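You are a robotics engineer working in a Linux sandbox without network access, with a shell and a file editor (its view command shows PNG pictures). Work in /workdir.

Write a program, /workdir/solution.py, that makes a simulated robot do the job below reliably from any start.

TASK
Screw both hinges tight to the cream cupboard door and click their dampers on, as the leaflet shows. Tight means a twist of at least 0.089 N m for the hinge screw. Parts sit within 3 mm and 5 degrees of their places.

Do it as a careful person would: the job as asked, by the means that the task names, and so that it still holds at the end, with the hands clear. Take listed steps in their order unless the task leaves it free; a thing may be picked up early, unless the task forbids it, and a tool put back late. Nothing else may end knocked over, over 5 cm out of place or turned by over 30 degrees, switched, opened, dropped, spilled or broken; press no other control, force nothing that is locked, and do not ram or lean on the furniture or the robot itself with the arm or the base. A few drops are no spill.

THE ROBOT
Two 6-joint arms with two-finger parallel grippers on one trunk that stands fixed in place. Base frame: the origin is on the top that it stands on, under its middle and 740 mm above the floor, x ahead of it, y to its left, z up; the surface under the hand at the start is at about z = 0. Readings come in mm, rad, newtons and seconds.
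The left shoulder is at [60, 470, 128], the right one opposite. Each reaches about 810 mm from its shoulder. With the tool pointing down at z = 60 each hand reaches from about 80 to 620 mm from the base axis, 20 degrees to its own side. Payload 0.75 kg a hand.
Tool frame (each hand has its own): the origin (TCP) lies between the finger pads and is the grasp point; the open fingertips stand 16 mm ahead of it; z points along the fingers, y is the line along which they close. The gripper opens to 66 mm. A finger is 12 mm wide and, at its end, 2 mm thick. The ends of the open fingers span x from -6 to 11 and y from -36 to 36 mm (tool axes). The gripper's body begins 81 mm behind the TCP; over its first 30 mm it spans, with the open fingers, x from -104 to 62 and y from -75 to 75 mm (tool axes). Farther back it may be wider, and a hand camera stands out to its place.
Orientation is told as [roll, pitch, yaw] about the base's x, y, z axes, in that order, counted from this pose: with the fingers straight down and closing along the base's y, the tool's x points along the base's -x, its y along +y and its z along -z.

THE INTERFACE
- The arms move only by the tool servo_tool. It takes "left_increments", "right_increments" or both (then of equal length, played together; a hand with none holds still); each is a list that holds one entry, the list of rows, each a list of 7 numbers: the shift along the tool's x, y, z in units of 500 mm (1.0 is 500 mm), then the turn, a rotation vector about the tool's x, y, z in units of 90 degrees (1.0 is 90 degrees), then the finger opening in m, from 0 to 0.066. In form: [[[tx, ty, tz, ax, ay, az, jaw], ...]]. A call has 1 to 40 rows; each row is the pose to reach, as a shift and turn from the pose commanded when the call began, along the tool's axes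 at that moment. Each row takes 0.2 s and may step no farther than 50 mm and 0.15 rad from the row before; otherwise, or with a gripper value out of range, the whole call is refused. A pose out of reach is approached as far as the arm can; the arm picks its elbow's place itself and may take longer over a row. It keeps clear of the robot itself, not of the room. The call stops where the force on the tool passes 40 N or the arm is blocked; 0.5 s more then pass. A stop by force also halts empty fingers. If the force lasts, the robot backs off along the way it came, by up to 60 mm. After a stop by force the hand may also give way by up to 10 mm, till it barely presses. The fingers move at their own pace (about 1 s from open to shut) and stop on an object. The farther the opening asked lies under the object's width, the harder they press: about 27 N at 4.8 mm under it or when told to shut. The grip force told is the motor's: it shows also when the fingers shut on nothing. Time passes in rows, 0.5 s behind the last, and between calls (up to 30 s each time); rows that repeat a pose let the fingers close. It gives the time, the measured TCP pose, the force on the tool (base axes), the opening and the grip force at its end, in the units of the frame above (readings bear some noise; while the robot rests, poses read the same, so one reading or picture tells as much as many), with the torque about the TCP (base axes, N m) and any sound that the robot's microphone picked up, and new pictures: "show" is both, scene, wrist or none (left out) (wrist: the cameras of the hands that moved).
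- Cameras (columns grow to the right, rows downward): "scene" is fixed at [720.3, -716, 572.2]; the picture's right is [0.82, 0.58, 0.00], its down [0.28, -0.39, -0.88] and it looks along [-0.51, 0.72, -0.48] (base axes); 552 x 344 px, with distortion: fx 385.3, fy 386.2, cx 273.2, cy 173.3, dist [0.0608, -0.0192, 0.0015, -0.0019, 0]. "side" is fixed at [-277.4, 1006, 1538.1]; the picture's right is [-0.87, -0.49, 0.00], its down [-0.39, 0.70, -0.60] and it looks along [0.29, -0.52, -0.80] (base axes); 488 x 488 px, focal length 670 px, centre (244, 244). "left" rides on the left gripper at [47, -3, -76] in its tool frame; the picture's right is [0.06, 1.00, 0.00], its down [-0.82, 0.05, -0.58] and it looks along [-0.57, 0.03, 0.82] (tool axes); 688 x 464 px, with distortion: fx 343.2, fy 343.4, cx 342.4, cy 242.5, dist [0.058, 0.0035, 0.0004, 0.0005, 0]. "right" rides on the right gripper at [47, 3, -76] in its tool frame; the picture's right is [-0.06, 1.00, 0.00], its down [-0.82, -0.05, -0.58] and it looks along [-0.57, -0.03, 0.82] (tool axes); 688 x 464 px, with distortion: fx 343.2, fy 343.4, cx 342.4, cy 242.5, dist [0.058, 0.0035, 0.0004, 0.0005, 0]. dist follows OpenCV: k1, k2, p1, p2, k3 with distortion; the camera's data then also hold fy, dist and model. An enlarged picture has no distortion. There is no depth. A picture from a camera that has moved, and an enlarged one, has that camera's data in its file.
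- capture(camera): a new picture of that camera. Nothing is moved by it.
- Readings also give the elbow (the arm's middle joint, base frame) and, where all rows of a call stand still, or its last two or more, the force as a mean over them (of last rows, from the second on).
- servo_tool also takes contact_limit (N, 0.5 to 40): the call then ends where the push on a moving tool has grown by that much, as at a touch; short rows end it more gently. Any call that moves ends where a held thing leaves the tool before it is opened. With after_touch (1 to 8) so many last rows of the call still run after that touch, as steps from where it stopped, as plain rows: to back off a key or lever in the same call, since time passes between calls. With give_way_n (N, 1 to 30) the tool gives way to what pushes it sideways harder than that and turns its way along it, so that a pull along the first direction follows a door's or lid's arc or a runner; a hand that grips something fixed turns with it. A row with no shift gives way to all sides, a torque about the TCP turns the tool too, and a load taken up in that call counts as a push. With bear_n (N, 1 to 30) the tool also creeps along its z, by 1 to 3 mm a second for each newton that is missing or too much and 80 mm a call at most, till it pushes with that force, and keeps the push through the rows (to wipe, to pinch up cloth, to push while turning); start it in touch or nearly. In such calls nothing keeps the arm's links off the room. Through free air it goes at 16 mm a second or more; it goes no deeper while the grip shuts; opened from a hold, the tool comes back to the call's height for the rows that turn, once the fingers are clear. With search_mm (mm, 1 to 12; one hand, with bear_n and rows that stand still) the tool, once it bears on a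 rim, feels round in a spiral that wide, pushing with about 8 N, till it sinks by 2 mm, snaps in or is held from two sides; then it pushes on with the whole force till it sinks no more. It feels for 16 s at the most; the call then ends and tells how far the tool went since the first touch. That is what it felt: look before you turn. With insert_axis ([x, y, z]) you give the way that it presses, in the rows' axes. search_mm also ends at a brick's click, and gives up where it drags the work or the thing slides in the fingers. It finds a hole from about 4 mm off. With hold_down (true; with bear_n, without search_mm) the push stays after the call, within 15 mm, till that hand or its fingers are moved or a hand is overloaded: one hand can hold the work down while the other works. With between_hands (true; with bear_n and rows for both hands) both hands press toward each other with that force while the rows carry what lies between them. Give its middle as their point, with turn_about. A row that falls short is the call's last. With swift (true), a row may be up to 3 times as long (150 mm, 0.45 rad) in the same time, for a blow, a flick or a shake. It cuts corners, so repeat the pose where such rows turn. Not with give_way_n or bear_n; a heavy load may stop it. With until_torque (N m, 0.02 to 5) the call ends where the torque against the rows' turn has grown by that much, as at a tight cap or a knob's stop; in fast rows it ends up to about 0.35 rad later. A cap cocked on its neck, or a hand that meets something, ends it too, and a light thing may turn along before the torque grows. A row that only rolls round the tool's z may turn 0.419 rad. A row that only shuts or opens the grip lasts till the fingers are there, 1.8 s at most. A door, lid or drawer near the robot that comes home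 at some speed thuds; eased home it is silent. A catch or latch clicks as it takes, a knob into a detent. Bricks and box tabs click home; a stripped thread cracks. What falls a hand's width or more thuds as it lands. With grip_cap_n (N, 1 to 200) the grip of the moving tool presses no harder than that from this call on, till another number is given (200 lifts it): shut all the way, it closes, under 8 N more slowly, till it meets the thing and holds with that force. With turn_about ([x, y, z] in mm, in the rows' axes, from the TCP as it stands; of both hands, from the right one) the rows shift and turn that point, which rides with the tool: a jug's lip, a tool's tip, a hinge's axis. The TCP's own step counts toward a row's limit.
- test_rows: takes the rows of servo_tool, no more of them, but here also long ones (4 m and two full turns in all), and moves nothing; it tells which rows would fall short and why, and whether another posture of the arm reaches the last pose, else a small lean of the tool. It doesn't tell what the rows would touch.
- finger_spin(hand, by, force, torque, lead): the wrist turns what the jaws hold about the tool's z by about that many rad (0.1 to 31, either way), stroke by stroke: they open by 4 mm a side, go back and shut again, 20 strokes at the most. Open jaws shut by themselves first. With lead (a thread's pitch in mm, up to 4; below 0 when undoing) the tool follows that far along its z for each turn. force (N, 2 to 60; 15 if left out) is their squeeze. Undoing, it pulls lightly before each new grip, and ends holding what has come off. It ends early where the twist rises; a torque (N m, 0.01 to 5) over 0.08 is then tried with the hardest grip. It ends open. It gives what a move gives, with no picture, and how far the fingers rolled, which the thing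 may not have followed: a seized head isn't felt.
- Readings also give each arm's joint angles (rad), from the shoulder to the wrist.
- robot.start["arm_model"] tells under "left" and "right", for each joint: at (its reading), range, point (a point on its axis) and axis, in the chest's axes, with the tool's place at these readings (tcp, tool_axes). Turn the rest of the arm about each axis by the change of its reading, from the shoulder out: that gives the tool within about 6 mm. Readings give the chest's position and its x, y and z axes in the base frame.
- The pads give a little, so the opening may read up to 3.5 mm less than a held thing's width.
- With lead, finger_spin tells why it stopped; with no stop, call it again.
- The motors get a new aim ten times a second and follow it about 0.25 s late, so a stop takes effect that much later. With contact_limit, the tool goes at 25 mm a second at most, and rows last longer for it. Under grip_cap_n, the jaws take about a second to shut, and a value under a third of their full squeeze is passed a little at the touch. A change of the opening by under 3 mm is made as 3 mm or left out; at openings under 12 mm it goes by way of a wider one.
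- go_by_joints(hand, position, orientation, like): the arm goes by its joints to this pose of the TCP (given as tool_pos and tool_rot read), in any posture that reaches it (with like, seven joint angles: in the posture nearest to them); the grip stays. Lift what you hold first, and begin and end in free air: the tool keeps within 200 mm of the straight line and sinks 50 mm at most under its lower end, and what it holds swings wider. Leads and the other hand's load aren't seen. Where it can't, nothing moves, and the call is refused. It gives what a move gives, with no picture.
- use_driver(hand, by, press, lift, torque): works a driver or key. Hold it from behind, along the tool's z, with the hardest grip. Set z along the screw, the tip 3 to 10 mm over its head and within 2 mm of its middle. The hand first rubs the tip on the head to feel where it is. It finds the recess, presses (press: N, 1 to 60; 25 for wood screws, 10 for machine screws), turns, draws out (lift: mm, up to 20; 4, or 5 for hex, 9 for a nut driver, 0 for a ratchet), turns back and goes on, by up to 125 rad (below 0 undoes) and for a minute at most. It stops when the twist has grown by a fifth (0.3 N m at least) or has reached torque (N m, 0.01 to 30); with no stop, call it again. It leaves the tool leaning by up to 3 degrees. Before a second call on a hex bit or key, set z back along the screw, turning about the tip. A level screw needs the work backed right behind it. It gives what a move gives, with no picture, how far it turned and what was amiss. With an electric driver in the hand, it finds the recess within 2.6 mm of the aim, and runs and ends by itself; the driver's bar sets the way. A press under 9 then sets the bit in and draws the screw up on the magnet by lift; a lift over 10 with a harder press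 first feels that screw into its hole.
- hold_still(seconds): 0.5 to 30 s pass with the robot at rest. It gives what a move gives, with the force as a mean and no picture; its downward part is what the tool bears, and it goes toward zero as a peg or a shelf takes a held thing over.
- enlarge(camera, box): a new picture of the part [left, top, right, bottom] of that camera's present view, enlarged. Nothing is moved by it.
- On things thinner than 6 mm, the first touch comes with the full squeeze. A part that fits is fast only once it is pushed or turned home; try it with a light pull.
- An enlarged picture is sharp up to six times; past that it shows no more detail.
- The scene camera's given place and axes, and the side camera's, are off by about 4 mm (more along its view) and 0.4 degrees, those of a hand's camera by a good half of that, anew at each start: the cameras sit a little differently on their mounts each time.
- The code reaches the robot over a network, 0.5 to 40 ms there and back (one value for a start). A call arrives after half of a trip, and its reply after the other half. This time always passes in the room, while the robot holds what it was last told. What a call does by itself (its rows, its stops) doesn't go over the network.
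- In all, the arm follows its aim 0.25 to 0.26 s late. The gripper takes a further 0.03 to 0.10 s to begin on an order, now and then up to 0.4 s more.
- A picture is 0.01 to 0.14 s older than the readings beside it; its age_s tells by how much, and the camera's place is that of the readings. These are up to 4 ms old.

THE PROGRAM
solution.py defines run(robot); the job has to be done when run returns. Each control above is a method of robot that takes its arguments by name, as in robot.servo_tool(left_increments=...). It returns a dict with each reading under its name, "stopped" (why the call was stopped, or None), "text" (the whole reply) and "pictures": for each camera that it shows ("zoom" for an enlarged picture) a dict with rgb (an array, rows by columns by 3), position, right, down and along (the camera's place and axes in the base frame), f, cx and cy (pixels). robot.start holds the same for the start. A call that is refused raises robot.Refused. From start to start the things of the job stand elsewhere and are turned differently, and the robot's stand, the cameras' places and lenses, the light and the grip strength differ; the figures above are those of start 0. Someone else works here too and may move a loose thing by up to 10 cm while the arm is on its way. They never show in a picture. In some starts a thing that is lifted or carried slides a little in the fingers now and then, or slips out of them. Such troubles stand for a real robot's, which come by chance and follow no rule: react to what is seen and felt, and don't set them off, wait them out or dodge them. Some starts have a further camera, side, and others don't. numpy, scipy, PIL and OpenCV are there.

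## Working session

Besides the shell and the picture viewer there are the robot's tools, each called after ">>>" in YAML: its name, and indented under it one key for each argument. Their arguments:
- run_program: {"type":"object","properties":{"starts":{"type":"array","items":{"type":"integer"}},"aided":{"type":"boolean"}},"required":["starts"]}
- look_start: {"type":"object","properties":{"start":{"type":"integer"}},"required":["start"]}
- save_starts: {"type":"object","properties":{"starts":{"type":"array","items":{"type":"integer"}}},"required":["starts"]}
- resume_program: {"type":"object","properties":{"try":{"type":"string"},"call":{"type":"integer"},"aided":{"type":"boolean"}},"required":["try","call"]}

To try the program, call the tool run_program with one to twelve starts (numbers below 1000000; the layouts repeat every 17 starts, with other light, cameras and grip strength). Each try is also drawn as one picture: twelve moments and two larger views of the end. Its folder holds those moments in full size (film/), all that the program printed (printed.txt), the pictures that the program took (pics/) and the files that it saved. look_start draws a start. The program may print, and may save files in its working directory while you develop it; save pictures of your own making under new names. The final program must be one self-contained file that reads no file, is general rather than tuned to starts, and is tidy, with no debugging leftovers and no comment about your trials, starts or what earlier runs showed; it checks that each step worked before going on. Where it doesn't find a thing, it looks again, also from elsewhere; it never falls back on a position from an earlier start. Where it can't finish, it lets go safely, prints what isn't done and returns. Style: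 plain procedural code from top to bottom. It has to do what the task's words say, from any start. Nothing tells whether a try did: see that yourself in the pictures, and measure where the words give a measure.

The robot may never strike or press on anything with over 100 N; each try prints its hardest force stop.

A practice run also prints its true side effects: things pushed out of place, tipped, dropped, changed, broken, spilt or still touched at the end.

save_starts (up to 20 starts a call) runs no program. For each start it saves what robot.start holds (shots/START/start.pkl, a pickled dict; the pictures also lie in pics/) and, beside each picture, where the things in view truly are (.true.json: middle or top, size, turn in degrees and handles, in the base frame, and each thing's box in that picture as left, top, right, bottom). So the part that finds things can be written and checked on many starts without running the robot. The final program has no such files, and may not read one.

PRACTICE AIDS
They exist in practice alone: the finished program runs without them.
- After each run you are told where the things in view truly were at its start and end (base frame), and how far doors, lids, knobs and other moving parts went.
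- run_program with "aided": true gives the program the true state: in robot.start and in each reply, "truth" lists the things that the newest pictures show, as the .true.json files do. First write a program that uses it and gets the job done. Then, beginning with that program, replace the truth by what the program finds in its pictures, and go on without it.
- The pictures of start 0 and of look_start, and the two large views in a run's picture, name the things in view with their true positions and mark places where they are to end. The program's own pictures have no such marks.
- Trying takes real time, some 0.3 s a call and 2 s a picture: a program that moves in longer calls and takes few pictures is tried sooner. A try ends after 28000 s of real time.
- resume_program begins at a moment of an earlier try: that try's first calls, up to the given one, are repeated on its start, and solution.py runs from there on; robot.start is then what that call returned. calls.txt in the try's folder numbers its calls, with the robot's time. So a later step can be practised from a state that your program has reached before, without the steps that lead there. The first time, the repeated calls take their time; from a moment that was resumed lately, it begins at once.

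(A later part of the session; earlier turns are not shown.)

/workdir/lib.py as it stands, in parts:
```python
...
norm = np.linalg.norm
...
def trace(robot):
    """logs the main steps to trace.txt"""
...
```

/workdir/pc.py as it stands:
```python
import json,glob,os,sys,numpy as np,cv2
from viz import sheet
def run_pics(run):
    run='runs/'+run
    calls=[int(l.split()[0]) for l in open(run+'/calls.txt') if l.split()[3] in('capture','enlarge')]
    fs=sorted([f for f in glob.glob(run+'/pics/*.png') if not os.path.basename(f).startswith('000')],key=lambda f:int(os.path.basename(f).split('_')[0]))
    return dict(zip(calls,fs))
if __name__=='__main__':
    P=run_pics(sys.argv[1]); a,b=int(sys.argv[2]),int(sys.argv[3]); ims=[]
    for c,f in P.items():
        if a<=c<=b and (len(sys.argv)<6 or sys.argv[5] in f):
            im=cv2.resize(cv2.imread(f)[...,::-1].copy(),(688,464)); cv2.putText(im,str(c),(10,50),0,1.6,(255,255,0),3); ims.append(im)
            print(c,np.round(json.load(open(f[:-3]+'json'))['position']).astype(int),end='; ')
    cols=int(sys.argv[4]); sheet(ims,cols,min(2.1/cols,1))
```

View /workdir/v/a.png

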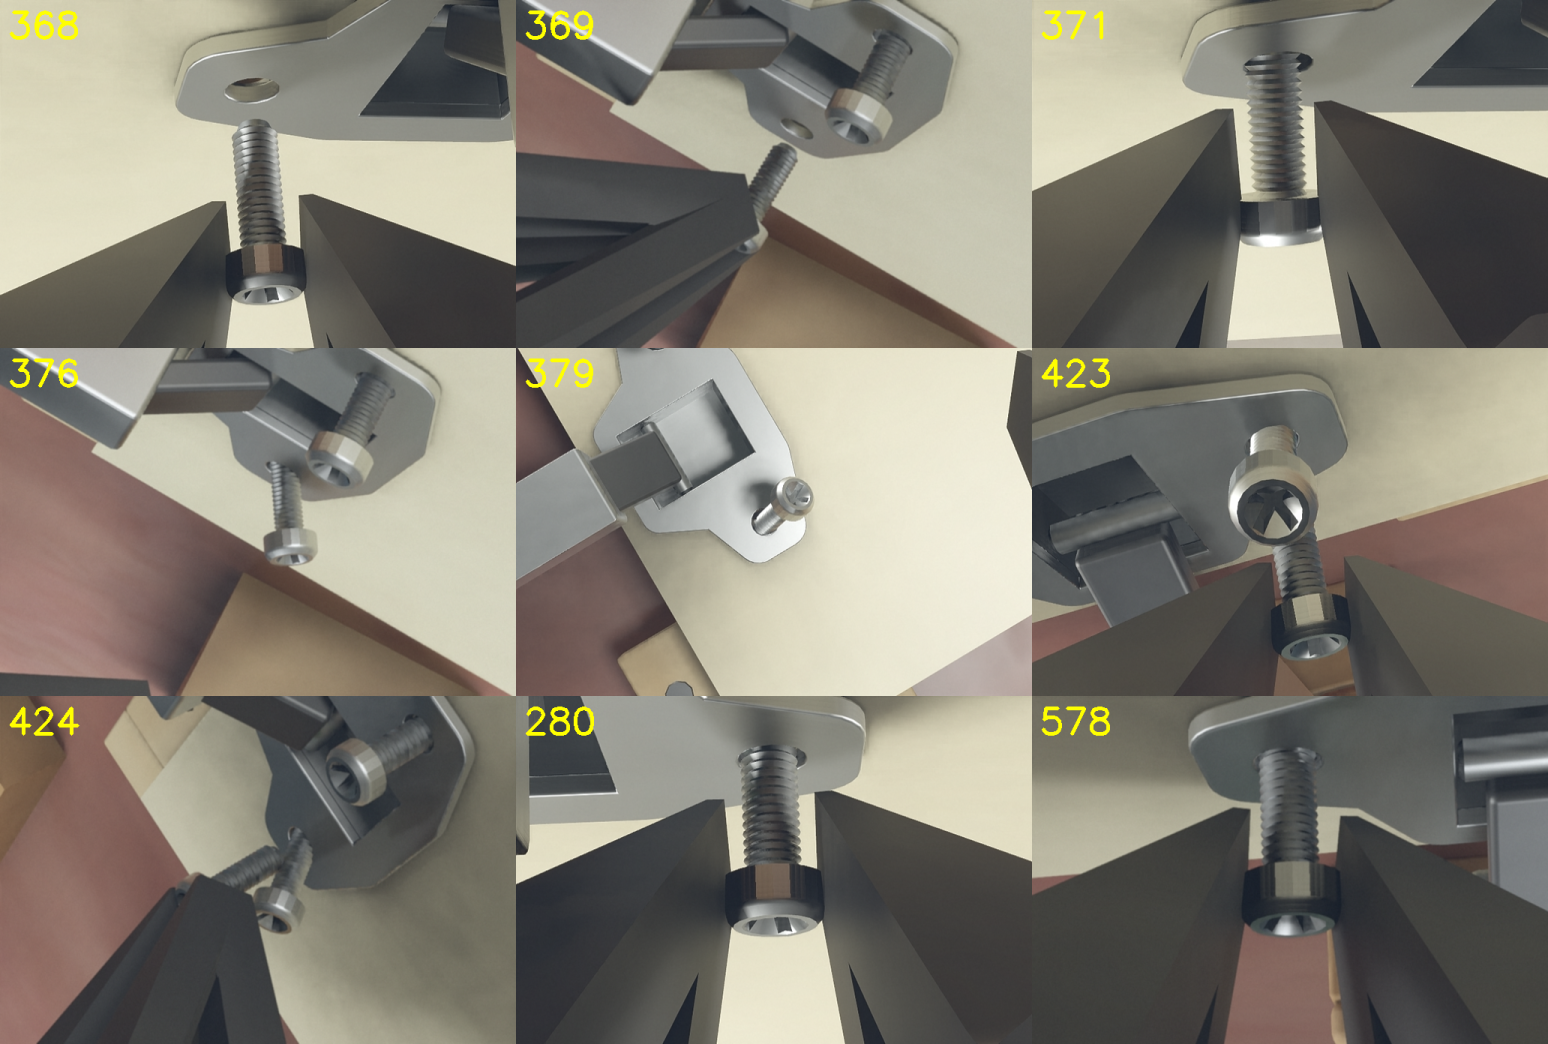

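```bash
cd /workdir && cat src/g_find.py | sed -n 1,75p; cat dev.py | head -150
```

```text
# ---------------------------------------------------------------- the kinds of parts, and finding them

LYING_SCREW = about_y(np.radians(-81))
THREADED = 0.026        # the least contrast of stripes that tells a thread


def screw_grip(pitch):
    """The tool's pose on the head of a lying screw, with the fingertips just on the table."""
    return pose([0, 0, 1.4], LYING_SCREW.T @ attitude(np.pi, pitch)) @ pose([-1, 0, -11.8 - 2.6 * pitch])


def end_grip(pitch):
    """The tool's pose on both ends of a lying screw, likewise."""
    return pose([0, 0, -5.5], LYING_SCREW.T @ attitude(np.pi / 2, pitch)) @ pose([0, 0, -12.9 - 2.6 * abs(pitch)])


def side_grips(point, pitches):
    return [pose(point, attitude(yaw, pitch)) for pitch in pitches for yaw in (np.pi, 0)]


def probes(*radii):
    """The offsets at which a place is tried, the likeliest first."""
    return np.vstack([np.zeros((1, 3))] + [ring([0, 0, 0], radius, 6)[0][[0, 3, 1, 4, 2, 5]] for radius in radii])


def slips(pivot, pitches, skews=(0,)):
    """The ways in which a part may have turned in the fingers, about its own axes."""
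    return [swivelled(pose(), pivot, turn([skew, pitch, 0])) for pitch in pitches for skew in skews]


def kind_of_part(**traits):
    return dict({'odd_rests': [], 'haunts': [], 'skews': (0, 0.55, -0.55, 0.8, -0.8)}, **traits,
                hull=np.vstack([shell(*box) for box in traits['boxes']]))


# For each kind: its shape and how it rests; the grain of its fit; its grips, the best first; its width in the fingers
# and their opening; how it may shift in them; how far over its place it is lined up, and how exactly; where one that
# was lost may lie without showing on the map.
HINGE = kind_of_part(
    name='hinge', model=hinge_model, colour='metal', size=108, patch=60, grain=2.0,
    boxes=[(-18, 19, -32, 32, -2, 0), (-16, 16, -16, 16, -14, -2), (-88, -9, -8, 8, 2, HINGE_ARM_TOP)],
    rests=[pose([0, 0, 17], about_y(-0.21)), pose([0, 0, 14])], wobble=[2, 0.05, 0.08],
    grips=side_grips([-35, 0, 17], (0, 0.3, -0.3, 0.55, -0.55)), width=16.2, opening=38, touch=0,
    slips=slips([-35, 0, 7], (0, -0.12, 0.12, -0.25, 0.25)), slack=[3, 0.6, 3, 0.015, 0.1, 0.015],
    nose=[0, 0, -14], turns=[0], lead_in=14, accuracy=0.6)
SCREW = kind_of_part(
    name='screw', model=screw_model, colour='metal', size=20, patch=15, grain=0.6,
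    boxes=[(-4, 4, -4, 4, -SCREW_LENGTH, HEAD_HEIGHT)],
    rests=[pose([0, 0, 4.4], LYING_SCREW)], odd_rests=[pose([0, 0, 13], about_y(-0.68))], wobble=[0.4, 0.08, 0.08],
    grips=[screw_grip(pitch) for pitch in (0.66, 0.61, 0.56, 0.3, 0)], width=7.9, opening=20, touch=2.2,
    slips=slips([0, 0, 2], [0], (0, -0.08, 0.08, -0.16, 0.16, -0.24, 0.24)), slack=[0.7, 0.7, 0.5, 0.1, 0.02, 0.1],
    nose=[0, 0, -SCREW_LENGTH], turns=np.arange(36) * np.pi / 18, lead_in=9.5, accuracy=0.3,
    haunts=[bore + place for bore in BORES for place in SCREW_PLACES])
SCREW_BY_ENDS = dict(SCREW, grips=[end_grip(pitch) for pitch in (0.3, 0, -0.3, 0.55, -0.55)], skews=[0], width=18.3,
                     opening=28)
DAMPER = kind_of_part(
    name='damper', model=damper_model, colour='orange', size=56, patch=27, grain=1.2,
    boxes=[(-21, 34, -11, 11, 0, DAMPER_TOP)], rests=[pose()], wobble=[0.8, 0.02, 0.02],
    grips=side_grips([0, 0, 21], (0, 0.25, -0.25, 0.5, -0.5)), width=22.3, opening=42, touch=0,
    slips=slips([0, 0, 11], (0, -0.12, 0.12, -0.25, 0.25)), slack=[3, 0.6, 2, 0.015, 0.08, 0.015],
    nose=[0, 0, 0], turns=[0], lead_in=10, accuracy=0.5)


def is_screw(kind):
    return kind['name'] == 'screw'


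def resting(place, yaw, rest):
    return pose(place * [1, 1, 0] + UP * FLOOR[cell_of(place)], about_z(yaw)) @ rest


def middle_of(kind, frame):
    return apply(frame, (kind['hull'].min(0) + kind['hull'].max(0)) / 2)


# ---- dev only
import pickle, time, os
np.set_printoptions(precision=2,suppress=True,linewidth=200)
LOG=[]; PICS=[]
class Spy:
    def __init__(s,robot,n=0): s.r=robot; s.start=robot.start; s.Refused=robot.Refused; s.n=n; s.truth=robot.start.get('truth'); s.t=robot.start.get('time')
    def __getattr__(s,name):
        def f(**k):
            s.n+=1
            r=getattr(s.r,name)(**k)
            if 'time' in r: s.t=r['time']
            if s.n>2200: raise RuntimeError('too long')
            LOG.append((s.n,name,k,{a:b for a,b in r.items() if a not in('pictures',)}))
            return r
        return f
def keep(robot,tag,p,**k):
    if p is not None: PICS.append(dict(p,tag=tag,n=robot.n,free=p['free'].astype(np.uint8),**k))
    return p
def save(robot,name,state):
    for a in state['arms'].values(): a['kind']=a['load']; a['load']=a['load'] and dict(name=a['load']['name'])
    kinds=[a.pop('kind') for a in state['arms'].values()]
    pickle.dump((robot.n,state,{k:{a:b for a,b in v.items()} for k,v in robot.start['pictures'].items()}),open(f'{name}.pkl','wb')); print('%s@%d'%(name,robot.n),end=' ')
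    for a,k in zip(state['arms'].values(),kinds): a['load']=k
def load(robot,path):
    n,state,pics=pickle.load(open('/workdir/'+path,'rb')); robot.n=n; robot.start=dict(robot.start,pictures=pics); rekind(state); return state
def dump():
    pickle.dump(LOG,open('log.pkl','wb')); pickle.dump(PICS,open('pics.pkl','wb'))
def say(robot,arm,tag='',goal=None,point=(0,0,16)):
    r=arm['reply']; h=arm['side']; t=tool_now(arm)
    print(robot.n,tag,h[0],'p',apply(t,point),'' if goal is None else 'miss %s %s'%(apply(t,point)-apply(goal,point),np.degrees(gap(t,goal)[3:])),'F',r[h+'_ft_force'],'w',r[h+'_grip_width'],r[h+'_gripper_force'],r['stopped'] or '')
rad=np.radians

def spy_on(robot):
    """keeps every hand picture, tagged by its caller"""
    import sys
    g=globals(); dress0=g['dress']
    def dress1(p,arm):
        out=dict(dress0(p,arm),n=robot.n)
        PICS.append(dict(out,rgb=cv2.imencode('.jpg',out['rgb'],[cv2.IMWRITE_JPEG_QUALITY,97,cv2.IMWRITE_JPEG_SAMPLING_FACTOR,cv2.IMWRITE_JPEG_SAMPLING_FACTOR_444])[1],free=np.packbits(out['free']>0.5),tag=sys._getframe(2).f_code.co_name,n=robot.n,side=arm['side'],q=arm['q'],width=arm['width'],cream=arm.get('cream'),tool=tool_now(arm)))
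        return out
    g['dress']=dress1
def show(v):
    if isinstance(v,np.ndarray) and v.shape==(4,4): return '<%s z%s>'%(v[:3,3].round(1),v[:3,2])
    if isinstance(v,dict): return v.get('name') or v.get('side','job')[0]
    if isinstance(v,(tuple,list)): return '('+' '.join(show(x) for x in v[:5])+')' if len(v)<6 else '[%d]'%len(v)
    if isinstance(v,(float,np.floating)): return '%.2f'%v
    return str(v)
OUT=[]
def note(*a): OUT.append(' '.join(x if isinstance(x,str) else show(x) for x in a))
def trace(robot):
    """logs the main steps to trace.txt"""
    g=globals()
    def wrap_(name,after):
        if name not in g: return
        f=g[name]
        def w(*a,**k):
            n=robot.n; r=f(*a,**k); x=after(r,*a,**k)
            if x is not None: note('%d-%d'%(n,robot.n),name,*x)
            return r
        g[name]=w
    def fit_note(r,p,model,frames,radius,step,spread,axes,lying):
        for P in PICS[-2:]:
            if P['n']==p.get('n'): P.setdefault('fits',[]).append((model.__name__,r[0],P['pose']@inverse(p['pose'])@r[1],frames[0]))
        return model.__name__,'q',r[0],r[1],'d',gap(r[1],frames[0])[:3] if len(frames)<8 else ''
    wrap_('best_fit',fit_note)
    wrap_('hint',lambda r,j,k:(k,r))
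    wrap_('clear_away',lambda r,*a:('',))
    wrap_('survey_again',lambda r,*a:('',))
    wrap_('travel',lambda r,ro,j,a,q:None if r else ('FAILED',a,q,a['reply']['stopped']))
    wrap_('play',lambda r,ro,a,aims:None if r else ('STOP',a,a['reply']['stopped'],[k for k in a['reply'] if 'reach' in k],apply(tool_now(a),[0,0,16]),a['width']))
    wrap_('hover',lambda r,ro,a,goal,pt,*x:(a,r is not None,'at',apply(tool_now(a),pt),'miss',apply(tool_now(a),pt)-apply(goal,pt)))
    def held(a): return 'held',a['held'][:3,3],'p%.0f'%np.degrees(np.arctan2(-a['held'][0,2],-a['held'][2,2])),'skew%.0f'%np.degrees(a['held'][1,2]),'w',a['width']
    wrap_('find_load',lambda r,p,a,m:(a,r,*held(a),'at',load_now(a)[:3,3]))
    wrap_('register',lambda r,p,a,*x:(a,r,a['base'][:3,3]-(pose(a['fit'][12:15]*CALIBRATION_SPREAD[12:15],turn(a['fit'][15:]*CALIBRATION_SPREAD[15:]))@a['first base'])[:3,3]))
    wrap_('sight_screw',lambda r,ro,a,h:(a,'blind',r,*held(a),'tip',apply(load_now(a),[0,0,-15])-h[:3,3],'axis',load_now(a)[:3,2]))
    wrap_('post_watcher',lambda r,ro,j,w,t,e:(w,r,camera_now(w)[:3,3]-t,e-t))
    wrap_('choose_way',lambda r,*a:(r[0],r[2]))
    wrap_('pick',lambda r,ro,j,a,k,f,gr:(a,k,r,f[:3,3],'w',a['width']))
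    for nm in ('push_screw_in','start_screw','fit_hinge','click_damper_on','set_in'): wrap_(nm,lambda r,ro,j,a,*x:(a,r,x[-1][:3,3] if nm!='set_in' and hasattr(x[-1],'shape') else '',a['heard']))
    wrap_('find_handle',lambda r,ro,a,f:(r,'' if r is None else gap(r,f)[:3],'' if r is None else np.degrees(gap(r,f)[3:]),'tool',tool_now(a)[:3,3]))
    wrap_('check_driver',lambda r,ro,a:(r,'grip',a['held'][:3,3],'tip',apply(a['held'],DRIVER_TIP),a['width']))
    wrap_('sight_bit',lambda r,ro,a,m,s,rr:(None if r is None else r[1],camera_now(a['other'])[:3,3]-s[:3,3]))
    wrap_('locate_bit',lambda r,ro,j,a,m,s,rr:(r,apply(a['held'],DRIVER_TIP),'tip',apply(load_now(a),DRIVER_TIP)-s[:3,3]))
    for nm in ('put_aside','screw_is_in','take_driver','return_driver','drive_screw','bend_wrist','locate_driver'): wrap_(nm,lambda r,*a:(r,))
    wrap_('draw_out',lambda r,ro,a,p:(nose_miss(a,p),a['reply']['right_ft_force']))
    wrap_('relay_way',lambda r,*a:(r[0],r[1],r[3]))
    wrap_('move_aside',lambda r,*a:(r,))
    wrap_('screw_stands',lambda r,*a:(r,))
    wrap_('lay_down',lambda r,*a:(r,))
    wrap_('rise',lambda r,ro,a,h,*x:None)
    wrap_('seen_near',lambda r,ro,a,k,s:(None if r is None else gap(r,s),))
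    wrap_('install',lambda r,ro,j,k,s,f:(k,'left',len(r),'t',robot.t))
    play0=g['play']
    import sys
    def play1(ro,a,aims):
        r=play0(ro,a,aims); who=sys._getframe(1).f_code.co_name
        if who in ('set_in','push_screw_in','pick','press_till_snap','feed','return_driver','drive_screw','click_damper_on'):
            note(str(robot.n),'  play in',who,'nose',apply(tool_now(a)@a['held'],a['load']['nose']) if a['load'] else '','tips',apply(tool_now(a),[0,0,16]),'F',a['reply'][a['side']+'_ft_force'],a['heard'])
        return r
    g['play']=play1
def upgrade(job,hinges=True):
    L,R=job['arms']['left'],job['arms']['right']; L['other'],R['other']=R,L
    for a in job['arms'].values():
        if len(a['fit'])==24: a['fit']=np.delete(a['fit'],range(6,12)); a['failures']=[]; calibrate(a)
    if hinges:
        job['tall'][(job['tall']<40)]=0
        for s in HINGE_SLOTS: mark_fitted(job,HINGE,s)
    update_heights(job); return job
def rekind(job):
    for a in job['arms'].values():
        if a['load']: a['load']=globals()[a['load']['name'].upper()]
real_run=run
def saving(robot):
    g=globals()
    def after(name,tag):
        f=g[name]
        def w(ro,job,*a):
            r=f(ro,job,*a); t=tag(*a); note('##',t,str(robot.n))
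            if not os.path.exists(t+'.pkl'): save(robot,t,job)
            return r
        g[name]=w
    after('get_ready',lambda:'cal'); after('install',lambda k,*a:k['name']+'s'); after('drive_screws',lambda *a:'driven')
def run(robot):
    robot=Spy(robot); spy_on(robot); trace(robot); saving(robot)
    try: main(robot)
    finally: dump(); open('trace.txt','w').write('\n'.join(OUT)+'\n')
def revive(robot,run,name='screws'):
    """job state at the resumed moment of a run, from its log"""
    import re
    job=load(robot,'runs/%s/%s.pkl'%(run,name)); L=pickle.load(open('/workdir/runs/%s/log.pkl'%run,'rb')); aims={}
    for n,nm,k,r in L:
        if nm=='go_by_joints': aims[k['hand']]=pose(k['position'],Rotation.from_euler('xyz',k['orientation']).as_matrix()@DOWN)
        if nm=='servo_tool':
            s=list(k)[0].split('_')[0]; row=np.array(k[s+'_increments'][0][-1]); job['arms'][s]['jaw']=row[6]*1000
            if s in aims: aims[s]=aims[s]@pose(row[:3]*500,turn(row[3:6]*np.pi/2))
        if r.get('time')==robot.start['time']: break
    robot.n=n; take_readings(job['arms']['left'],r)
    for s,a in job['arms'].items(): a['aim']=backward(s,aims[s],a['bent'])
    arm=job['arms']['right']; tip=None
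    for l in open('/workdir/runs/%s/trace.txt'%run):
        m=re.match(r'\d+-(\d+) locate_bit True \[(.*?)\]',l)
        if m and int(m.group(1))<=n: tip=np.array(m.group(2).split(),float)
    if tip is not None and arm['width']<45:
        arm['load'],arm['weight']=DRIVER,DRIVER['weight']; arm['held']=aligned(tip,-tip,inverse(DRIVER_GRIP))@pose(-DRIVER_TIP); job['home']=job['driver']; map_tool_block(job,BLOCK_TOP+2)
    return job
```

```bash
cd /workdir && grep -n -B8 -A7 -m2 "started_model" runs/070_start530/trace.txt | cut -c1-200; ls runs/070_start530 runs/070_start530/* | head -30; ls -d runs/*/trace.txt | wc -l
```

```text
86-223-223 register r True [-0.05 -0.06  0.11]
87-223-223 best_fit screw_model q 0.66 <[-94.6 -75.8  40. ] z[0.   0.01 1.  ]> d [-0.18  0.05  0.01]
88-223-223 find_load r True held [ 2.56  0.06 14.43] p48 skew4 w 8.00 at [-94.63 -75.81  40.02]
89-223-223 best_fit screw_hole_model q 0.57 <[-94.6 -77.4  19.4] z[0. 0. 1.]> d [-0.09 -1.45 -1.38]
90-223-223 register l True [-0.02 -0.27  0.68]
91-223-223 best_fit shank_model q 0.54 <[-95.  -74.6  40.5] z[-0.03  0.    1.  ]> d 
92-221-223 sight_screw r blind None held [ 2.22  0.06 14.75] p50 skew4 w 8.00 tip [-0.23  0.03  4.26] axis [-0.02  0.01  1.  ]
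93-224   play in push_screw_in nose [-94.78 -76.69  16.46] tips [-97.56 -76.38  32.27] F (-0.70 1.90 5.30) 
94:225-225 best_fit started_model q 0.59 <[-94.8 -76.5  31.4] z[-0.   -0.01  1.  ]> d [ 0.36  0.   -0.08]
95-225-225 find_load r True held [ 2.52  0.05 14.53] p48 skew5 w 8.00 at [-94.78 -76.51  31.37]
96-226   play in push_screw_in nose [-94.84 -76.33  16.38] tips [-97.59 -76.36  32.29] F (0.60 0.40 6.40) 
97-217-226 push_screw_in r True [-94.5 -76.   30.6] 
98:230-230 best_fit started_model q 0.54 <[-94.4 -74.4  32.5] z[-0.    0.05  1.  ]> d [0.1  1.59 1.88]
99-229-230 screw_stands True
100-214-230 start_screw r True [-94.5 -76.   30.6] 
101-230-230 hint screw [-339.  -78.    0.]
102-233-233 best_fit screw_model q 0.51 <[-341.2  -75.4    4.6] z[-0.42  0.88  0.2 ]> d 
103-233-233 relay_way 2.06 r <[-363.  -114.     4.4] z[ 0.76 -0.63  0.16]>
104-233-233 choose_way r None
105-235-235 best_fit screw_model q 0.55 <[-340.8  -75.6    4.2] z[-0.42  0.87  0.24]> d 
runs/070_start530/cal.pkl
runs/070_start530/calls.txt
runs/070_start530/dampers.pkl
runs/070_start530/driven.pkl
runs/070_start530/film.png
runs/070_start530/hinges.pkl
runs/070_start530/log.pkl
runs/070_start530/pics.pkl
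runs/070_start530/printed.txt
runs/070_start530/screws.pkl
runs/070_start530/solution.py
runs/070_start530/trace.txt

runs/070_start530:
cal.pkl
calls.txt
dampers.pkl
driven.pkl
film
film.png
hinges.pkl
log.pkl
pics
pics.pkl
printed.txt
screws.pkl
solution.py
trace.txt

runs/070_start530/film:
112
```

```bash
cd /workdir && cat > u9.py <<'E'
import glob,re,numpy as np,sys
rows=[]
for f in sorted(glob.glob('runs/0[5-9]*/trace.txt')):
    if f[5:8] in('066','067','068','069') or int(f[5:8])<int(sys.argv[1]): continue
    L=open(f).read().split('\n')
    for i,l in enumerate(L):
        if 'sight_screw' in l and 'play in push_screw_in' in L[i+1]:
            num=lambda s:np.array(re.findall(r'-?\d+\.?\d*',s),float)
            tip=num(l.split('tip')[1].split('axis')[0]); ax=num(l.split('axis')[1])
            nose=num(L[i+1].split('nose')[1].split('tips')[0]); F=num(L[i+1].split(' F ')[1])[:3]
            q=d=None
            if 'started_model' in L[i+2]: q=float(L[i+2].split(' q ')[1].split()[0]); d=num(L[i+2].split('> d')[1])
            ok='play in push_screw_in' in L[i+4] if len(L)>i+4 else False
            res=None
            if ok:
                for m in L[i+5:i+12]:
                    if 'start_screw' in m: res='True' in m; break
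            hole=np.array([-94.5,min((-124,-76,76,124),key=lambda y:abs(y-nose[1])),20.8])
            rows.append((f[5:17],L[i+1].split()[0],tip,ax,nose-hole,F,q,d,ok,res))
print(len(rows),'pushes; let go',sum(r[8] for r in rows),'stood',sum(r[9] is True for r in rows))
np.set_printoptions(precision=2,suppress=True,linewidth=200)
good=[r for r in rows if r[9]]
N=np.array([r[4] for r in good]); print('nose good: mean',N.mean(0),'std',N.std(0),'max lateral',np.sort(np.hypot(N[:,0],N[:,1]))[-10:])
print('q',np.sort([r[6] for r in good])[:12]); D=np.array([r[7] for r in good if len(r[7])==3]); print('d',np.sort(np.linalg.norm(D,axis=1))[-20:])
print('Fz',np.percentile([r[5][2] for r in good],[5,25,50,75,95]))
for r in rows:
    if not r[9]: print(*r)
E
python3 u9.py 56 | cut -c1-200
```

```text
281 pushes; let go 192 stood 192
nose good: mean [ 0.09  0.05 -4.24] std [0.38 0.39 0.53] max lateral [0.95 0.99 1.   1.06 1.07 1.1  1.13 1.16 1.2  1.66]
q [0.38 0.39 0.41 0.41 0.43 0.47 0.47 0.48 0.48 0.48 0.5  0.5 ]
d [0.89 0.9  0.92 0.98 1.   1.02 1.09 1.13 1.18 1.21 1.3  1.59 1.74 2.5  2.57 2.85 2.9  2.97 3.4  4.19]
Fz [4.4  5.4  6.1  6.7  7.94]
058_start221 258 [-0.19 -0.01  4.49] [ 0. -0.  1.] [ 0.39 -0.34 -2.22] [-0.5  3.3  7.4] 0.6 [ 0.08 -0.02  0.61] False None
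058_start221 387 [0.48 0.06 4.17] [0.03 0.01 1.  ] [ 1.85  0.42 -2.12] [-1.7 -0.1  8.7] 0.82 [ 0.19  0.09 -0.43] False None
058_start221 498 [-0.38 -0.31  4.47] [ 0.01 -0.01  1.  ] [-0.23 -0.22 -2.34] [ 6.3 -2.4  8.7] 0.5 [0.42 0.03 0.09] False None
058_start221 506 [-0.22 -0.12  4.34] [-0.02 -0.01  1.  ] [ 0.67 -0.36 -1.69] [ 3.8 -0.2  8.4] 0.58 [ 0.25  0.13 -0.14] False None
058_start221 569 [-0.1  -0.05  4.27] [0.07 0.01 1.  ] [-0.28 -0.11 -2.45] [-0.1  2.   7.9] 0.65 [-0.33 -0.09  0.47] False None
058_start222 235 [-0.15 -0.21  5.84] [ 0.03 -0.    1.  ] [-0.26  1.03 -3.59] [0.2 0.4 5.4] 0.73 [0.37 0.21 2.76] False None
058_start222 412 [-0.01 -0.38  5.17] [-0.01  0.02  1.  ] [ 0.06 -0.05 -4.06] [1.6 2.2 4.8] 0.34 [ 0.16 -0.3  -2.74] False None
058_start224 304 [-0.35 -0.09  4.05] [0.01 0.01 1.  ] [-0.32 -0.07 -2.19] [-0.7 -0.9  8.7] 0.67 [ 0.46 -0.02  0.02] False None
058_start225 260 [0.16 0.16 5.08] [-0.01  0.    1.  ] [ 0.14  0.27 -1.99] [0.7 0.9 7.1] 0.79 [0.53 0.01 0.07] False None
058_start225 292 [0.28 0.3  4.62] [-0. -0.  1.] [ 0.7   0.65 -1.82] [8.7 6.3 9.6] 0.88 [ 0.67 -0.14 -0.17] False None
058_start228 284 [0.36 0.03 4.28] [-0.03 -0.01  1.  ] [-0.07 -0.17 -2.64] [-1.1 -1.4  7.8] 0.73 [0.44 0.03 0.59] False None
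058_start229 475 [0.23 0.06 5.09] [0.02 0.   1.  ] [-0.52  0.26 -2.27] [-4.7  6.2  6.1] 0.62 [0.57 0.12 0.19] False None
058_start230 280 [-0.05  0.32  4.41] [-0. -0.  1.] [ 1.97  0.55 -2.14] [-2.2  0.6 10.1] 0.67 [-0.05 -0.05  0.04] False None
058_start230 299 [0.07 0.07 5.12] [-0.01 -0.01  1.  ] [ 1.52  0.9  -1.8 ] [-1.9  1.7  7.5] 0.73 [ 0.11 -0.05 -0.35] False None
058_start230 323 [-0.36  0.23  4.4 ] [0.04 0.01 1.  ] [ 2.71 -0.4  -1.63] [-1.1 -1.5  8.4] 0.66 [ 0.27  0.15 -0.45] False None
058_start230 344 [0.15 0.   3.81] [-0.  0.  1.] [ 1.5   0.62 -2.01] [-2.3 -0.3  8.4] 0.62 [ 0.58  0.27 -4.37] False None
058_start230 378 [-0.04  0.23  5.46] [ 0.   -0.01  1.  ] [-0.02  0.7  -1.88] [-0.3 -0.4  7.9] 0.67 [0.25 0.18 0.12] False None
058_start230 406 [0.25 0.29 4.21] [-0.    0.01  1.  ] [ 1.72  1.4  -1.89] [-0.9  1.3  8.6] 0.8 [ 0.14  0.1  -0.23] False None
058_start234 383 [0.38 0.29 4.47] [-0.04  0.03  1.  ] [ 0.48  0.46 -2.15] [-6.6 -6.4  7.7] 0.6 [-0.39  0.17 -0.34] False None
058_start234 433 [0.18 0.17 5.69] [0.03 0.01 1.  ] [ 0.94 -0.31 -1.82] [-0.6 -0.9  4.4] 0.8 [-0.34 -0.11 -0.29] False None
058_start237 317 [0.23 0.32 5.37] [-0.01 -0.    1.  ] [ 1.42  1.85 -2.29] [-2.1 -0.3  8.2] 0.74 [-0.48 -0.12  0.11] False None
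063_start304 243 [ 0.07 -0.13  4.09] [-0.    0.01  1.  ] [-0.25 -0.31 -1.92] [-5.6 -3.1  7. ] 0.69 [ 0.56 -0.23  0.18] False None
063_start304 315 [0.16 0.31 4.28] [-0. -0.  1.] [-0.23 -0.58 -1.91] [-1.5 -1.5  8.8] 0.63 [ 0.72 -0.1  -0.11] False None
063_start304 442 [ 0.57 -0.19  3.79] [-0.01 -0.    1.  ] [ 2.83  0.39 -1.9 ] [-2.3 -3.4  6.9] 0.73 [-0.31  0.   -0.04] False None
063_start321 308 [-0.37 -0.14  3.88] [0.01 0.01 1.  ] [-0.75 -0.07 -1.29] [-1.5 -0.8  8.1] 0.55 [ 0.7  -0.27 -0.04] False None
063_start321 319 [ 0.01 -0.04  5.03] [-0.02  0.01  1.  ] [-0.34 -0.29 -1.33] [-1.8  0.4  7.9] 0.59 [ 0.88 -0.05 -0.21] False None
063_start321 431 [-0.38 -0.03  3.76] [0.02 0.01 1.  ] [ 0.78  1.09 -2.17] [-0.8  0.4  6.4] 0.77 [ 0.32  0.09 -0.19] False None
063_start322 343 [ 0.33 -0.1   4.87] [-0. -0.  1.] [ 0.81  1.09 -2.47] [-1.7 -4.9  5.5] 0.84 [-0.06 -0.04  0.48] False None
063_start322 376 [-0.13  0.03  4.18] [-0.  0.  1.] [ 0.31  0.56 -4.46] [0.4 0.7 5.3] 0.73 [0.07 0.21 4.43] False None
063_start322 485 [0.08 0.3  3.95] [ 0.01 -0.04  1.  ] [ 0.17  1.24 -2.7 ] [-0.7 -0.3  4.9] 0.61 [0.35 0.3  0.19] False None
063_start329 347 [-0.25  0.3   3.42] [-0.04  0.    1.  ] [-0.58  0.71 -2.11] [0.6 0.  8.4] 0.43 [0.03 0.23 4.37] False None
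063_start329 366 [-0.16 -0.32  5.59] [-0.    0.01  1.  ] [-0.54  0.03 -2.12] [-1.3  1.2  8.5] 0.58 [ 0.18  0.   -0.12] False None
063_start329 377 [-0.55  0.01  3.47] [-0.02  0.    1.  ] [-1.33 -0.08 -2.24] [0.4 1.5 9.3] 0.64 [0.67 0.02 0.23] False None
063_start329 448 [-0.43  0.18  3.25] [0.02 0.   1.  ] [ 0.    0.59 -2.93] [3.7 3.4 7.1] 0.53 [ 0.09 -0.37  0.12] False None
063_start329 471 [-0.32 -0.05  2.33] [-0.04  0.05  1.  ] [ 2.84 -1.09 -4.07] [3.6 3.9 5.2] 0.45 [-0.55 -0.64  2.4 ] False None
063_start330 299 [-0.4  -0.04  4.19] [ 0.02 -0.01  1.  ] [-1.38  0.17 -2.04] [0.1 0.9 8.1] 0.71 [ 0.26  0.26 -0.13] False None
063_start330 334 [ 0.01 -0.3   4.84] [-0.01  0.    1.  ] [-0.36 -1.07 -1.78] [1.  1.3 7.6] 0.61 [ 0.04 -0.06 -0.14] False None
063_start330 354 [ 0.02 -0.08  4.07] [0.02 0.01 1.  ] [ 0.47 -1.65 -1.96] [0.1 1.4 8.8] 0.75 [-0.11 -0.21  0.1 ] False None
063_start330 369 [-0.1  -0.42  5.16] [0.01 0.01 1.  ] [ 0.   -1.35 -1.58] [1.1 1.4 8.2] 0.64 [-0.12 -0.06 -0.45] False None
063_start331 213 [-0.31 -0.01  3.99] [ 0.05 -0.01  1.  ] [ 0.15  0.3  -1.91] [2.7 1.2 8.4] 0.8 [-0.51  0.1   0.52] False None
063_start331 353 [-0.15 -0.26  4.55] [0.   0.01 1.  ] [ 0.35  0.83 -2.52] [0.1 0.4 3.5] 0.57 [ 0.2  -0.59  0.38] False None
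064_start336 297 [-0.24 -0.37  3.97] [0. 0. 1.] [ 0.13  1.13 -1.54] [6.1 6.9 5.9] 0.58 [-0.2   0.06 -0.  ] False None
064_start336 310 [-0.11  0.39  4.96] [-0.    0.01  1.  ] [ 0.11  1.58 -2.17] [6.8 7.3 5.5] 0.8 [-0.13  0.12  0.02] False None
064_start336 331 [-0.14 -0.08  5.14] [-0.01  0.01  1.  ] [ 0.23  0.44 -2.01] [6.  6.4 5.9] 0.74 [-0.   -0.01 -0.03] False None
064_start336 344 [-0.22  0.5   3.99] [-0.01  0.02  1.  ] [-0.55  0.24 -3.76] [ 0.5 -1.4  5.9] 0.83 [-0.03 -0.    0.42] False None
064_start337 356 [0.35 0.04 3.02] [-0.06  0.08  1.  ] [ 0.31  0.95 -2.63] [3.2 2.  7.4] 0.56 [-0.27 -0.08  0.51] False None
064_start340 272 [-0.43 -0.03  4.33] [-0.    0.01  1.  ] [ 1.11  0.29 -2.82] [-1.  -1.3  6.5] 0.75 [ 0.02 -0.04  0.85] False None
064_start340 344 [-0.4  -0.19  4.28] [-0.03 -0.01  1.  ] [-0.92  0.2  -1.52] [ 2.  -1.9 10.3] 0.69 [ 0.38  0.04 -0.19] False None
064_start340 356 [-0.49 -0.06  4.08] [-0.03 -0.01  1.  ] [-0.58  0.25 -2.52] [ 5.1 -1.3 10.1] 0.69 [0.17 0.03 0.4 ] False None
064_start342 281 [-0.33 -0.36  5.  ] [0.   0.01 1.  ] [ 0.2  -1.44 -1.95] [-1.  3.  6.] 0.77 [-0.4   0.07  0.5 ] False None
064_start342 396 [ 0.37 -0.25  5.26] [-0.01  0.02  1.  ] [ 0.2   0.65 -3.75] [-4.  -4.1  4.4] 0.76 [ 0.01 -0.12  0.31] False None
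064_start342 410 [ 0.08 -0.38  4.42] [-0.01  0.    1.  ] [ 0.07  0.49 -3.9 ] [3.8 5.3 3.9] 0.78 [ 0.11 -0.17  0.71] False None
064_start343 217 [0.07 0.34 4.55] [-0.  0.  1.] [-0.82  0.03 -2.14] [ 4.   2.2 10.8] 0.73 [ 0.43 -0.03  0.22] False None
064_start345 300 [-0.31 -0.33  4.53] [0.01 0.   1.  ] [-0.84  0.16 -2.46] [-5.8 -4.2  6.5] 0.57 [ 0.71 -0.29  0.39] False None
064_start345 367 [-0.22  0.26  5.23] [ 0.02 -0.    1.  ] [-0.87 -0.24 -2.2 ] [2.6 1.6 7.7] 0.68 [ 0.56 -0.01 -0.01] False None
064_start345 435 [0.27 0.2  4.38] [ 0.02 -0.07  1.  ] [ 0.43  0.38 -3.15] [-1.7 -0.6  5.9] 0.64 [-0.32  0.03 -0.32] False None
064_start345 451 [-0.05 -0.45  2.06] [-0.   -0.01  1.  ] [ 0.52  0.18 -3.08] [3.  3.5 5.5] 0.75 [-0.   -0.11  1.39] False None
064_start346 227 [-0.36 -0.08  3.35] [-0.09  0.03  1.  ] [-0.62 -0.05 -2.19] [-1.1 -0.8  7.7] 0.62 [-0.04 -0.06  0.33] False None
064_start353 252 [-0.27  0.22  3.74] [-0.03  0.01  1.  ] [-0.77  0.04 -2.18] [1.6 1.3 7.4] 0.56 [ 0.52 -0.05  0.23] False None
064_start354 235 [-0.29  0.2   4.09] [0.01 0.   1.  ] [-0.29  0.77 -2.03] [-2.5 -0.4  7.5] 0.7 [ 0.35 -0.08 -0.13] False None
064_start354 257 [0.1  0.13 3.91] [-0.02  0.01  1.  ] [-0.02  0.03 -2.22] [0.4 1.2 7.5] 0.66 [ 0.14  0.04 -0.  ] False None
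070_start531 482 [-0.04  0.16  3.66] [ 0.   -0.01  1.  ] [-0.45  0.44 -2.19] [-6.9 -7.5  6.4] 0.71 [ 0.28 -0.26 -0.14] False None
070_start532 329 [-0.14 -0.28  3.19] [ 0.01 -0.02  1.  ] [-0.03 -0.68 -1.82] [-0.5  3.1  9.5] 0.73 [-0.17  0.71  0.27] False None
070_start532 339 [ 0.4  -0.27  4.36] [ 0.01 -0.05  1.  ] [ 0.13 -0.95 -2.15] [-0.8  0.3  9.3] 0.69 [-0.14  0.56  0.22] False None
070_start533 225 [-0.31  0.36  4.06] [-0.01 -0.    1.  ] [-0.68  0.9  -1.91] [1.9 1.5 7.6] 0.73 [ 0.33 -0.26 -0.12] False None
070_start534 263 [ 0.02 -0.4   5.23] [-0.03  0.01  1.  ] [-0.2  -0.68 -1.78] [-1.3 -0.4  6.9] 0.8 [ 0.59 -0.17  0.05] False None
070_start534 366 [-0.18 -0.11  4.82] [0.02 0.03 1.  ] [ 0.32 -0.4  -1.63] [ 4.5 -2.3  6. ] 0.81 [-0.01 -0.25 -0.45] False None
070_start535 387 [-0.41 -0.03  4.12] [0.01 0.   1.  ] [-0.79  0.12 -2.4 ] [ 3.5 -0.4  7.3] 0.61 [0.62 0.07 0.02] False None
070_start536 337 [-0.09  0.2   4.05] [-0.02 -0.02  1.  ] [ 2.05  0.82 -1.92] [-1.7 -1.5  8.9] 0.77 [ 0.49  0.17 -0.49] False None
070_start536 386 [0.13 0.53 4.78] [-0.05 -0.02  1.  ] [ 1.92  0.55 -2.15] [-0.9  0.7  7.4] 0.86 [ 0.48  0.12 -0.5 ] False None
070_start537 267 [-0.15  0.05  3.93] [0.02 0.01 1.  ] [-0.03  0.26 -3.92] [6.3 5.6 6. ] 0.41 [-0.6  -0.08  3.66] False None
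070_start537 284 [ 0.1  -0.13  3.92] [-0. -0.  1.] [-0.59 -0.12 -2.22] [10.2 10.4  9.6] 0.64 [0.09 0.02 0.17] False None
070_start539 315 [-0.1   0.04  4.73] [ 0.01 -0.    1.  ] [-0.26 -0.1  -2.45] [3.6 3.7 8.7] 0.77 [0.45 0.   0.53] False None
070_start539 555 [0.01 0.13 4.48] [-0.01  0.    1.  ] [ 0.06 -1.   -6.68] [-0.4  2.2  3. ] 0.44 [ 0.34 -0.93  6.1 ] False None
070_start540 263 [ 0.27 -0.4   3.53] [ 0.   -0.01  1.  ] [ 0.19 -0.53 -1.82] [ 4.4  3.6 10.1] 0.57 [ 0.26 -0.08  0.16] False None
070_start540 313 [-0.07 -0.43  3.9 ] [ 0.   -0.01  1.  ] [ 0.74  0.96 -2.07] [-0.5 -1.5  9.3] 0.59 [ 0.01 -0.14  0.29] False None
070_start540 334 [-0.12 -0.41  4.66] [-0.02  0.02  1.  ] [ 0.74  0.42 -1.7 ] [ 0.5 -1.1 10.1] 0.69 [ 0.15 -0.24  0.09] False None
070_start540 344 [ 0.22 -0.11  3.75] [-0.02  0.01  1.  ] [ 0.59  0.72 -1.53] [-2.4 -1.6 10.1] 0.67 [ 0.14 -0.12  0.16] False None
070_start540 358 [ 0.4 -0.1  4.3] [-0.02  0.02  1.  ] [ 1.2   1.01 -2.16] [-2.2 -2.1 11.7] 0.66 [ 0.06 -0.03  0.05] False None
070_start540 370 [ 0.14 -0.22  4.28] [-0.02  0.01  1.  ] [ 0.68  0.9  -1.88] [-0.1  0.3  8.2] 0.66 [ 0.13 -0.19  0.13] False None
070_start540 382 [ 0.01 -0.31  3.61] [-0.01 -0.01  1.  ] [ 0.87  0.56 -1.82] [-1.8 -2.7 11.5] 0.69 [ 0.07 -0.06 -0.01] False None
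070_start540 515 [0.04 0.33 4.91] [-0.   -0.01  1.  ] [ 0.38  0.21 -3.49] [-0.6 -1.1  5.1] 0.52 [ 0.35 -0.39 -0.19] False None
070_start541 237 [-0.16  0.03  4.01] [ 0.   -0.03  1.  ] [ 0.25  0.46 -2.61] [-0.3  0.4  7.3] 0.56 [0.15 0.15 0.42] False None
070_start541 353 [ 0.13 -0.2   4.71] [ 0.01 -0.01  1.  ] [ 0.79 -0.39 -2.17] [1.2 0.8 6. ] 0.75 [-0.08 -0.18  0.09] False None
070_start541 471 [0.24 0.33 4.17] [-0.01  0.01  1.  ] [ 0.45  0.42 -1.98] [1.7 1.  5.8] 0.54 [-0.2   0.58 -0.18] False None
070_start541 479 [-0.56  0.05  5.14] [-0.02  0.01  1.  ] [-0.51 -0.04 -2.04] [-0.8 -0.5  5.1] 0.52 [ 0.04 -0.05 -0.01] False None
070_start541 492 [-0.38  0.53  3.79] [-0.02  0.01  1.  ] [-0.69  0.7  -2.26] [-2.7 -2.3  4.7] 0.27 [ 0.05 -0.94 -3.14] False None
070_start541 512 [-0.72 -0.08  3.69] [0.   0.01 1.  ] [-0.32  0.62 -3.06] [0.6 0.9 5.9] 0.31 [ 0.69  0.39 -2.47] False None
070_start541 524 [-0.31  0.53  3.51] [-0.01  0.    1.  ] [-0.44  0.46 -2.45] [0.4 0.2 6.4] 0.54 [ 0.2  -0.28  0.04] False None
```

```bash
cd /workdir && sed -n 75,210p src/g_find.py; python3 pc.py 071_start600 683 701 4 >/dev/null; cp v/a.png v/b.png; python3 pc.py 071_start600 946 975 4 > /dev/null
```

```text
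def yaw_step(kind):
    """How finely the ways are tried in which a lying part may be turned."""
    return 6 * kind['grain'] / kind['size']


def whereabouts(job, kind):
    """The cells on which a loose part of this kind may lie. Metal that sticks out of a damper is its plunger."""
    return job['bench'] & ((widened(job['votes']['orange'] * job['occupied'] > 0, 14) == 0) | (kind is not SCREW))


def hint(job, kind):
    """The likeliest place on the map for a loose part of this kind that has not been tried, or None."""
    seen = np.clip(job['votes'][kind['colour']] / 2, 0, 1) * job['occupied'] * whereabouts(job, kind)
    size = int(kind['patch'] / CELL) | 1
    alone = 1 - cv2.blur(job['occupied'].astype(np.float32), (3 * size, 3 * size))
    score = cv2.blur(seen.astype(np.float32), (size, size)) * alone * ~job['tried']
    return CELLS[np.unravel_index(score.argmax(), score.shape)] if score.max() > 0.08 else None


def shade_at(picture, points):
    return np.log(sample(picture['rgb'][..., 1].astype(np.float32), project(picture, points)) + 12)


def thread_contrast(picture, frame):
    """How clearly the stripes of a thread show along the shank of a screw at this pose."""
    toward, along = direction(apply(inverse(frame), picture['pose'][:3, 3]) * [1, 1, 0]), np.arange(-13.5, -2.5, 0.05)
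    lines = [np.outer(along, UP) + 2.3 * about_z(angle) @ toward for angle in np.linspace(-0.7, 0.7, 9)]
    shade = shade_at(picture, apply(frame, lines))
    ripple = np.clip(shade - ndimage.gaussian_filter1d(shade, 10), -0.1, 0.1) * np.hanning(len(along))
    waves = np.exp(2j * np.pi * along[:, None] / (THREAD_PITCH * np.array([0.95, 1, 1.05])))
    return 4 * np.median(abs(ripple @ waves), 0).max() / len(along)


def on_stripes(picture, place, radius):
    """The poses in which a screw may lie whose shank is where a thread's stripes show most clearly near a place."""
    steps = np.arange(-radius, radius, 0.2)
    points = (grid(steps, steps, [0]) + place * [1, 1, 0]).reshape(len(steps), -1, 3)
    points[..., 2] = FLOOR[cell_of(points)] + 5
    shade = shade_at(picture, points)
    ripple, yaws = np.clip(shade - blurred(shade, 2.5), -0.1, 0.1), np.arange(36) * np.pi / 36
    waves = (ripple * np.exp(2j * np.pi * points @ level(yaw) / THREAD_PITCH) for yaw in yaws)
    stripes = np.array([np.hypot(blurred(wave.real, 8), blurred(wave.imag, 8)) for wave in waves])
    best, *cell = np.unravel_index(stripes.argmax(), stripes.shape)
    return [resting(points[tuple(cell)], yaws[best] + way + skew, SCREW['rests'][0]) @ pose(UP * SCREW_LENGTH / 2)
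            for way in (0, np.pi) for skew in (-0.15, 0, 0.15)]


def find_lying(picture, kind, frames, radius, step):
    """The pose of a part that lies near one of the frames, or None. A screw is also told by its thread."""
    spread = [5, 5, *kind['wobble'], 0.15]
    if not is_screw(kind) or picture is None:
        return match(picture, kind['model'], frames, radius, step, spread, lying=True)
    for view in (picture, roughened(picture, frames[0][:3, 3])):
        quality, frame = best_fit(view, screw_model, frames, radius, step, spread, np.eye(3), True)
        if quality > (0.34 if thread_contrast(picture, frame) > THREADED else 0.51):
            return frame
    return None


def is_loose(job, picture, kind, frame):
    """Whether what shows at this pose is a loose part. By a hinge or an edge, that takes a screw's clear thread."""
    if whereabouts(job, kind)[cell_of(apply(frame, kind['hull']))].any():
        return True
    in_the_open = job['tall'][cell_of(middle_of(kind, frame))] < DOOR_TOP + 5
    return kind is SCREW and in_the_open and thread_contrast(picture, frame) > THREADED


def recognise(job, picture, kind, place, radius):
    """The pose of a part that the picture shows within a radius of a place, lying as usual or oddly, or None."""
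    yaws = np.arange(0, 2 * np.pi, yaw_step(kind))
    searches = [([resting(place, yaw, rest) for yaw in yaws for rest in rests], radius)
                for rests in (kind['rests'], kind['odd_rests']) if rests]
    if kind is SCREW and picture is not None:
        searches.insert(1, (on_stripes(picture, place, radius), 4))
    for frames, reach in searches:
        frame = find_lying(picture, kind, frames, reach, kind['grain'])
        if frame is not None and is_loose(job, picture, kind, frame):
            return frame
    return None


def inspect(robot, job, kind, place, radius):
    """Looks from above for a part that lies within a radius of a place. Gives its pose, or None."""
    target = place * [1, 1, 0] + UP * np.maximum(FLOOR + 8, job['tall'])[cell_of(place)]
    near = 140 + kind['size'] + radius / 2
    for arm in sorted(job['arms'].values(), key=lambda arm: norm(shoulder_of(arm) - target)):
        ready_to_look(arm)
        park(robot, job, arm['other'])
        posts = (watch_posts(job, arm, target, (near, near + 30), (0, 0.3))
                 or watch_posts(job, arm, target, (near, near + 90), (0, 0.7)))
        if posts and travel(robot, job, arm, min((q for q, _ in posts), key=lambda q: effort(arm, q))):
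            return recognise(job, zoom(robot, arm, target, radius + 0.7 * kind['size']), kind, place, radius)
    return None


def find_part(robot, job, kind):
    """The pose of a loose part of this kind. The bench is surveyed anew when the map's hints run out."""
    for attempt in range(3):
        if attempt:
            survey_again(robot, job, job['bench'])
        for _ in range(8):
            place = hint(job, kind)
            if place is None:
                break
            job['tried'] |= disc(place, kind['patch'])
            frame = inspect(robot, job, kind, place, 8 + 0.4 * kind['size'])
            if frame is not None:
                return frame
    finds = (inspect(robot, job, kind, place, 24) for place in kind['haunts'])
    return next((frame for frame in finds if frame is not None), None)


def mark(job, kind, frame, there):
    """Enters a loose part in the map, or wipes its colour from it."""
    cells = footprint(apply(frame, kind['hull']), 5 if there else 12)
    job['votes'][kind['colour']][cells] = 3 * there
    job['occupied'] |= cells & there
    update_heights(job)


def mark_fitted(job, kind, frame):
    for box in kind['boxes']:
        corners = apply(frame, shell(*box))
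        job['tall'] = np.maximum(job['tall'], footprint(corners, 3) * corners[:, 2].max())
    cells = footprint(apply(frame, kind['hull']), 6)
    job['occupied'] &= ~cells
    job['bench'] &= ~cells
    update_heights(job)
```

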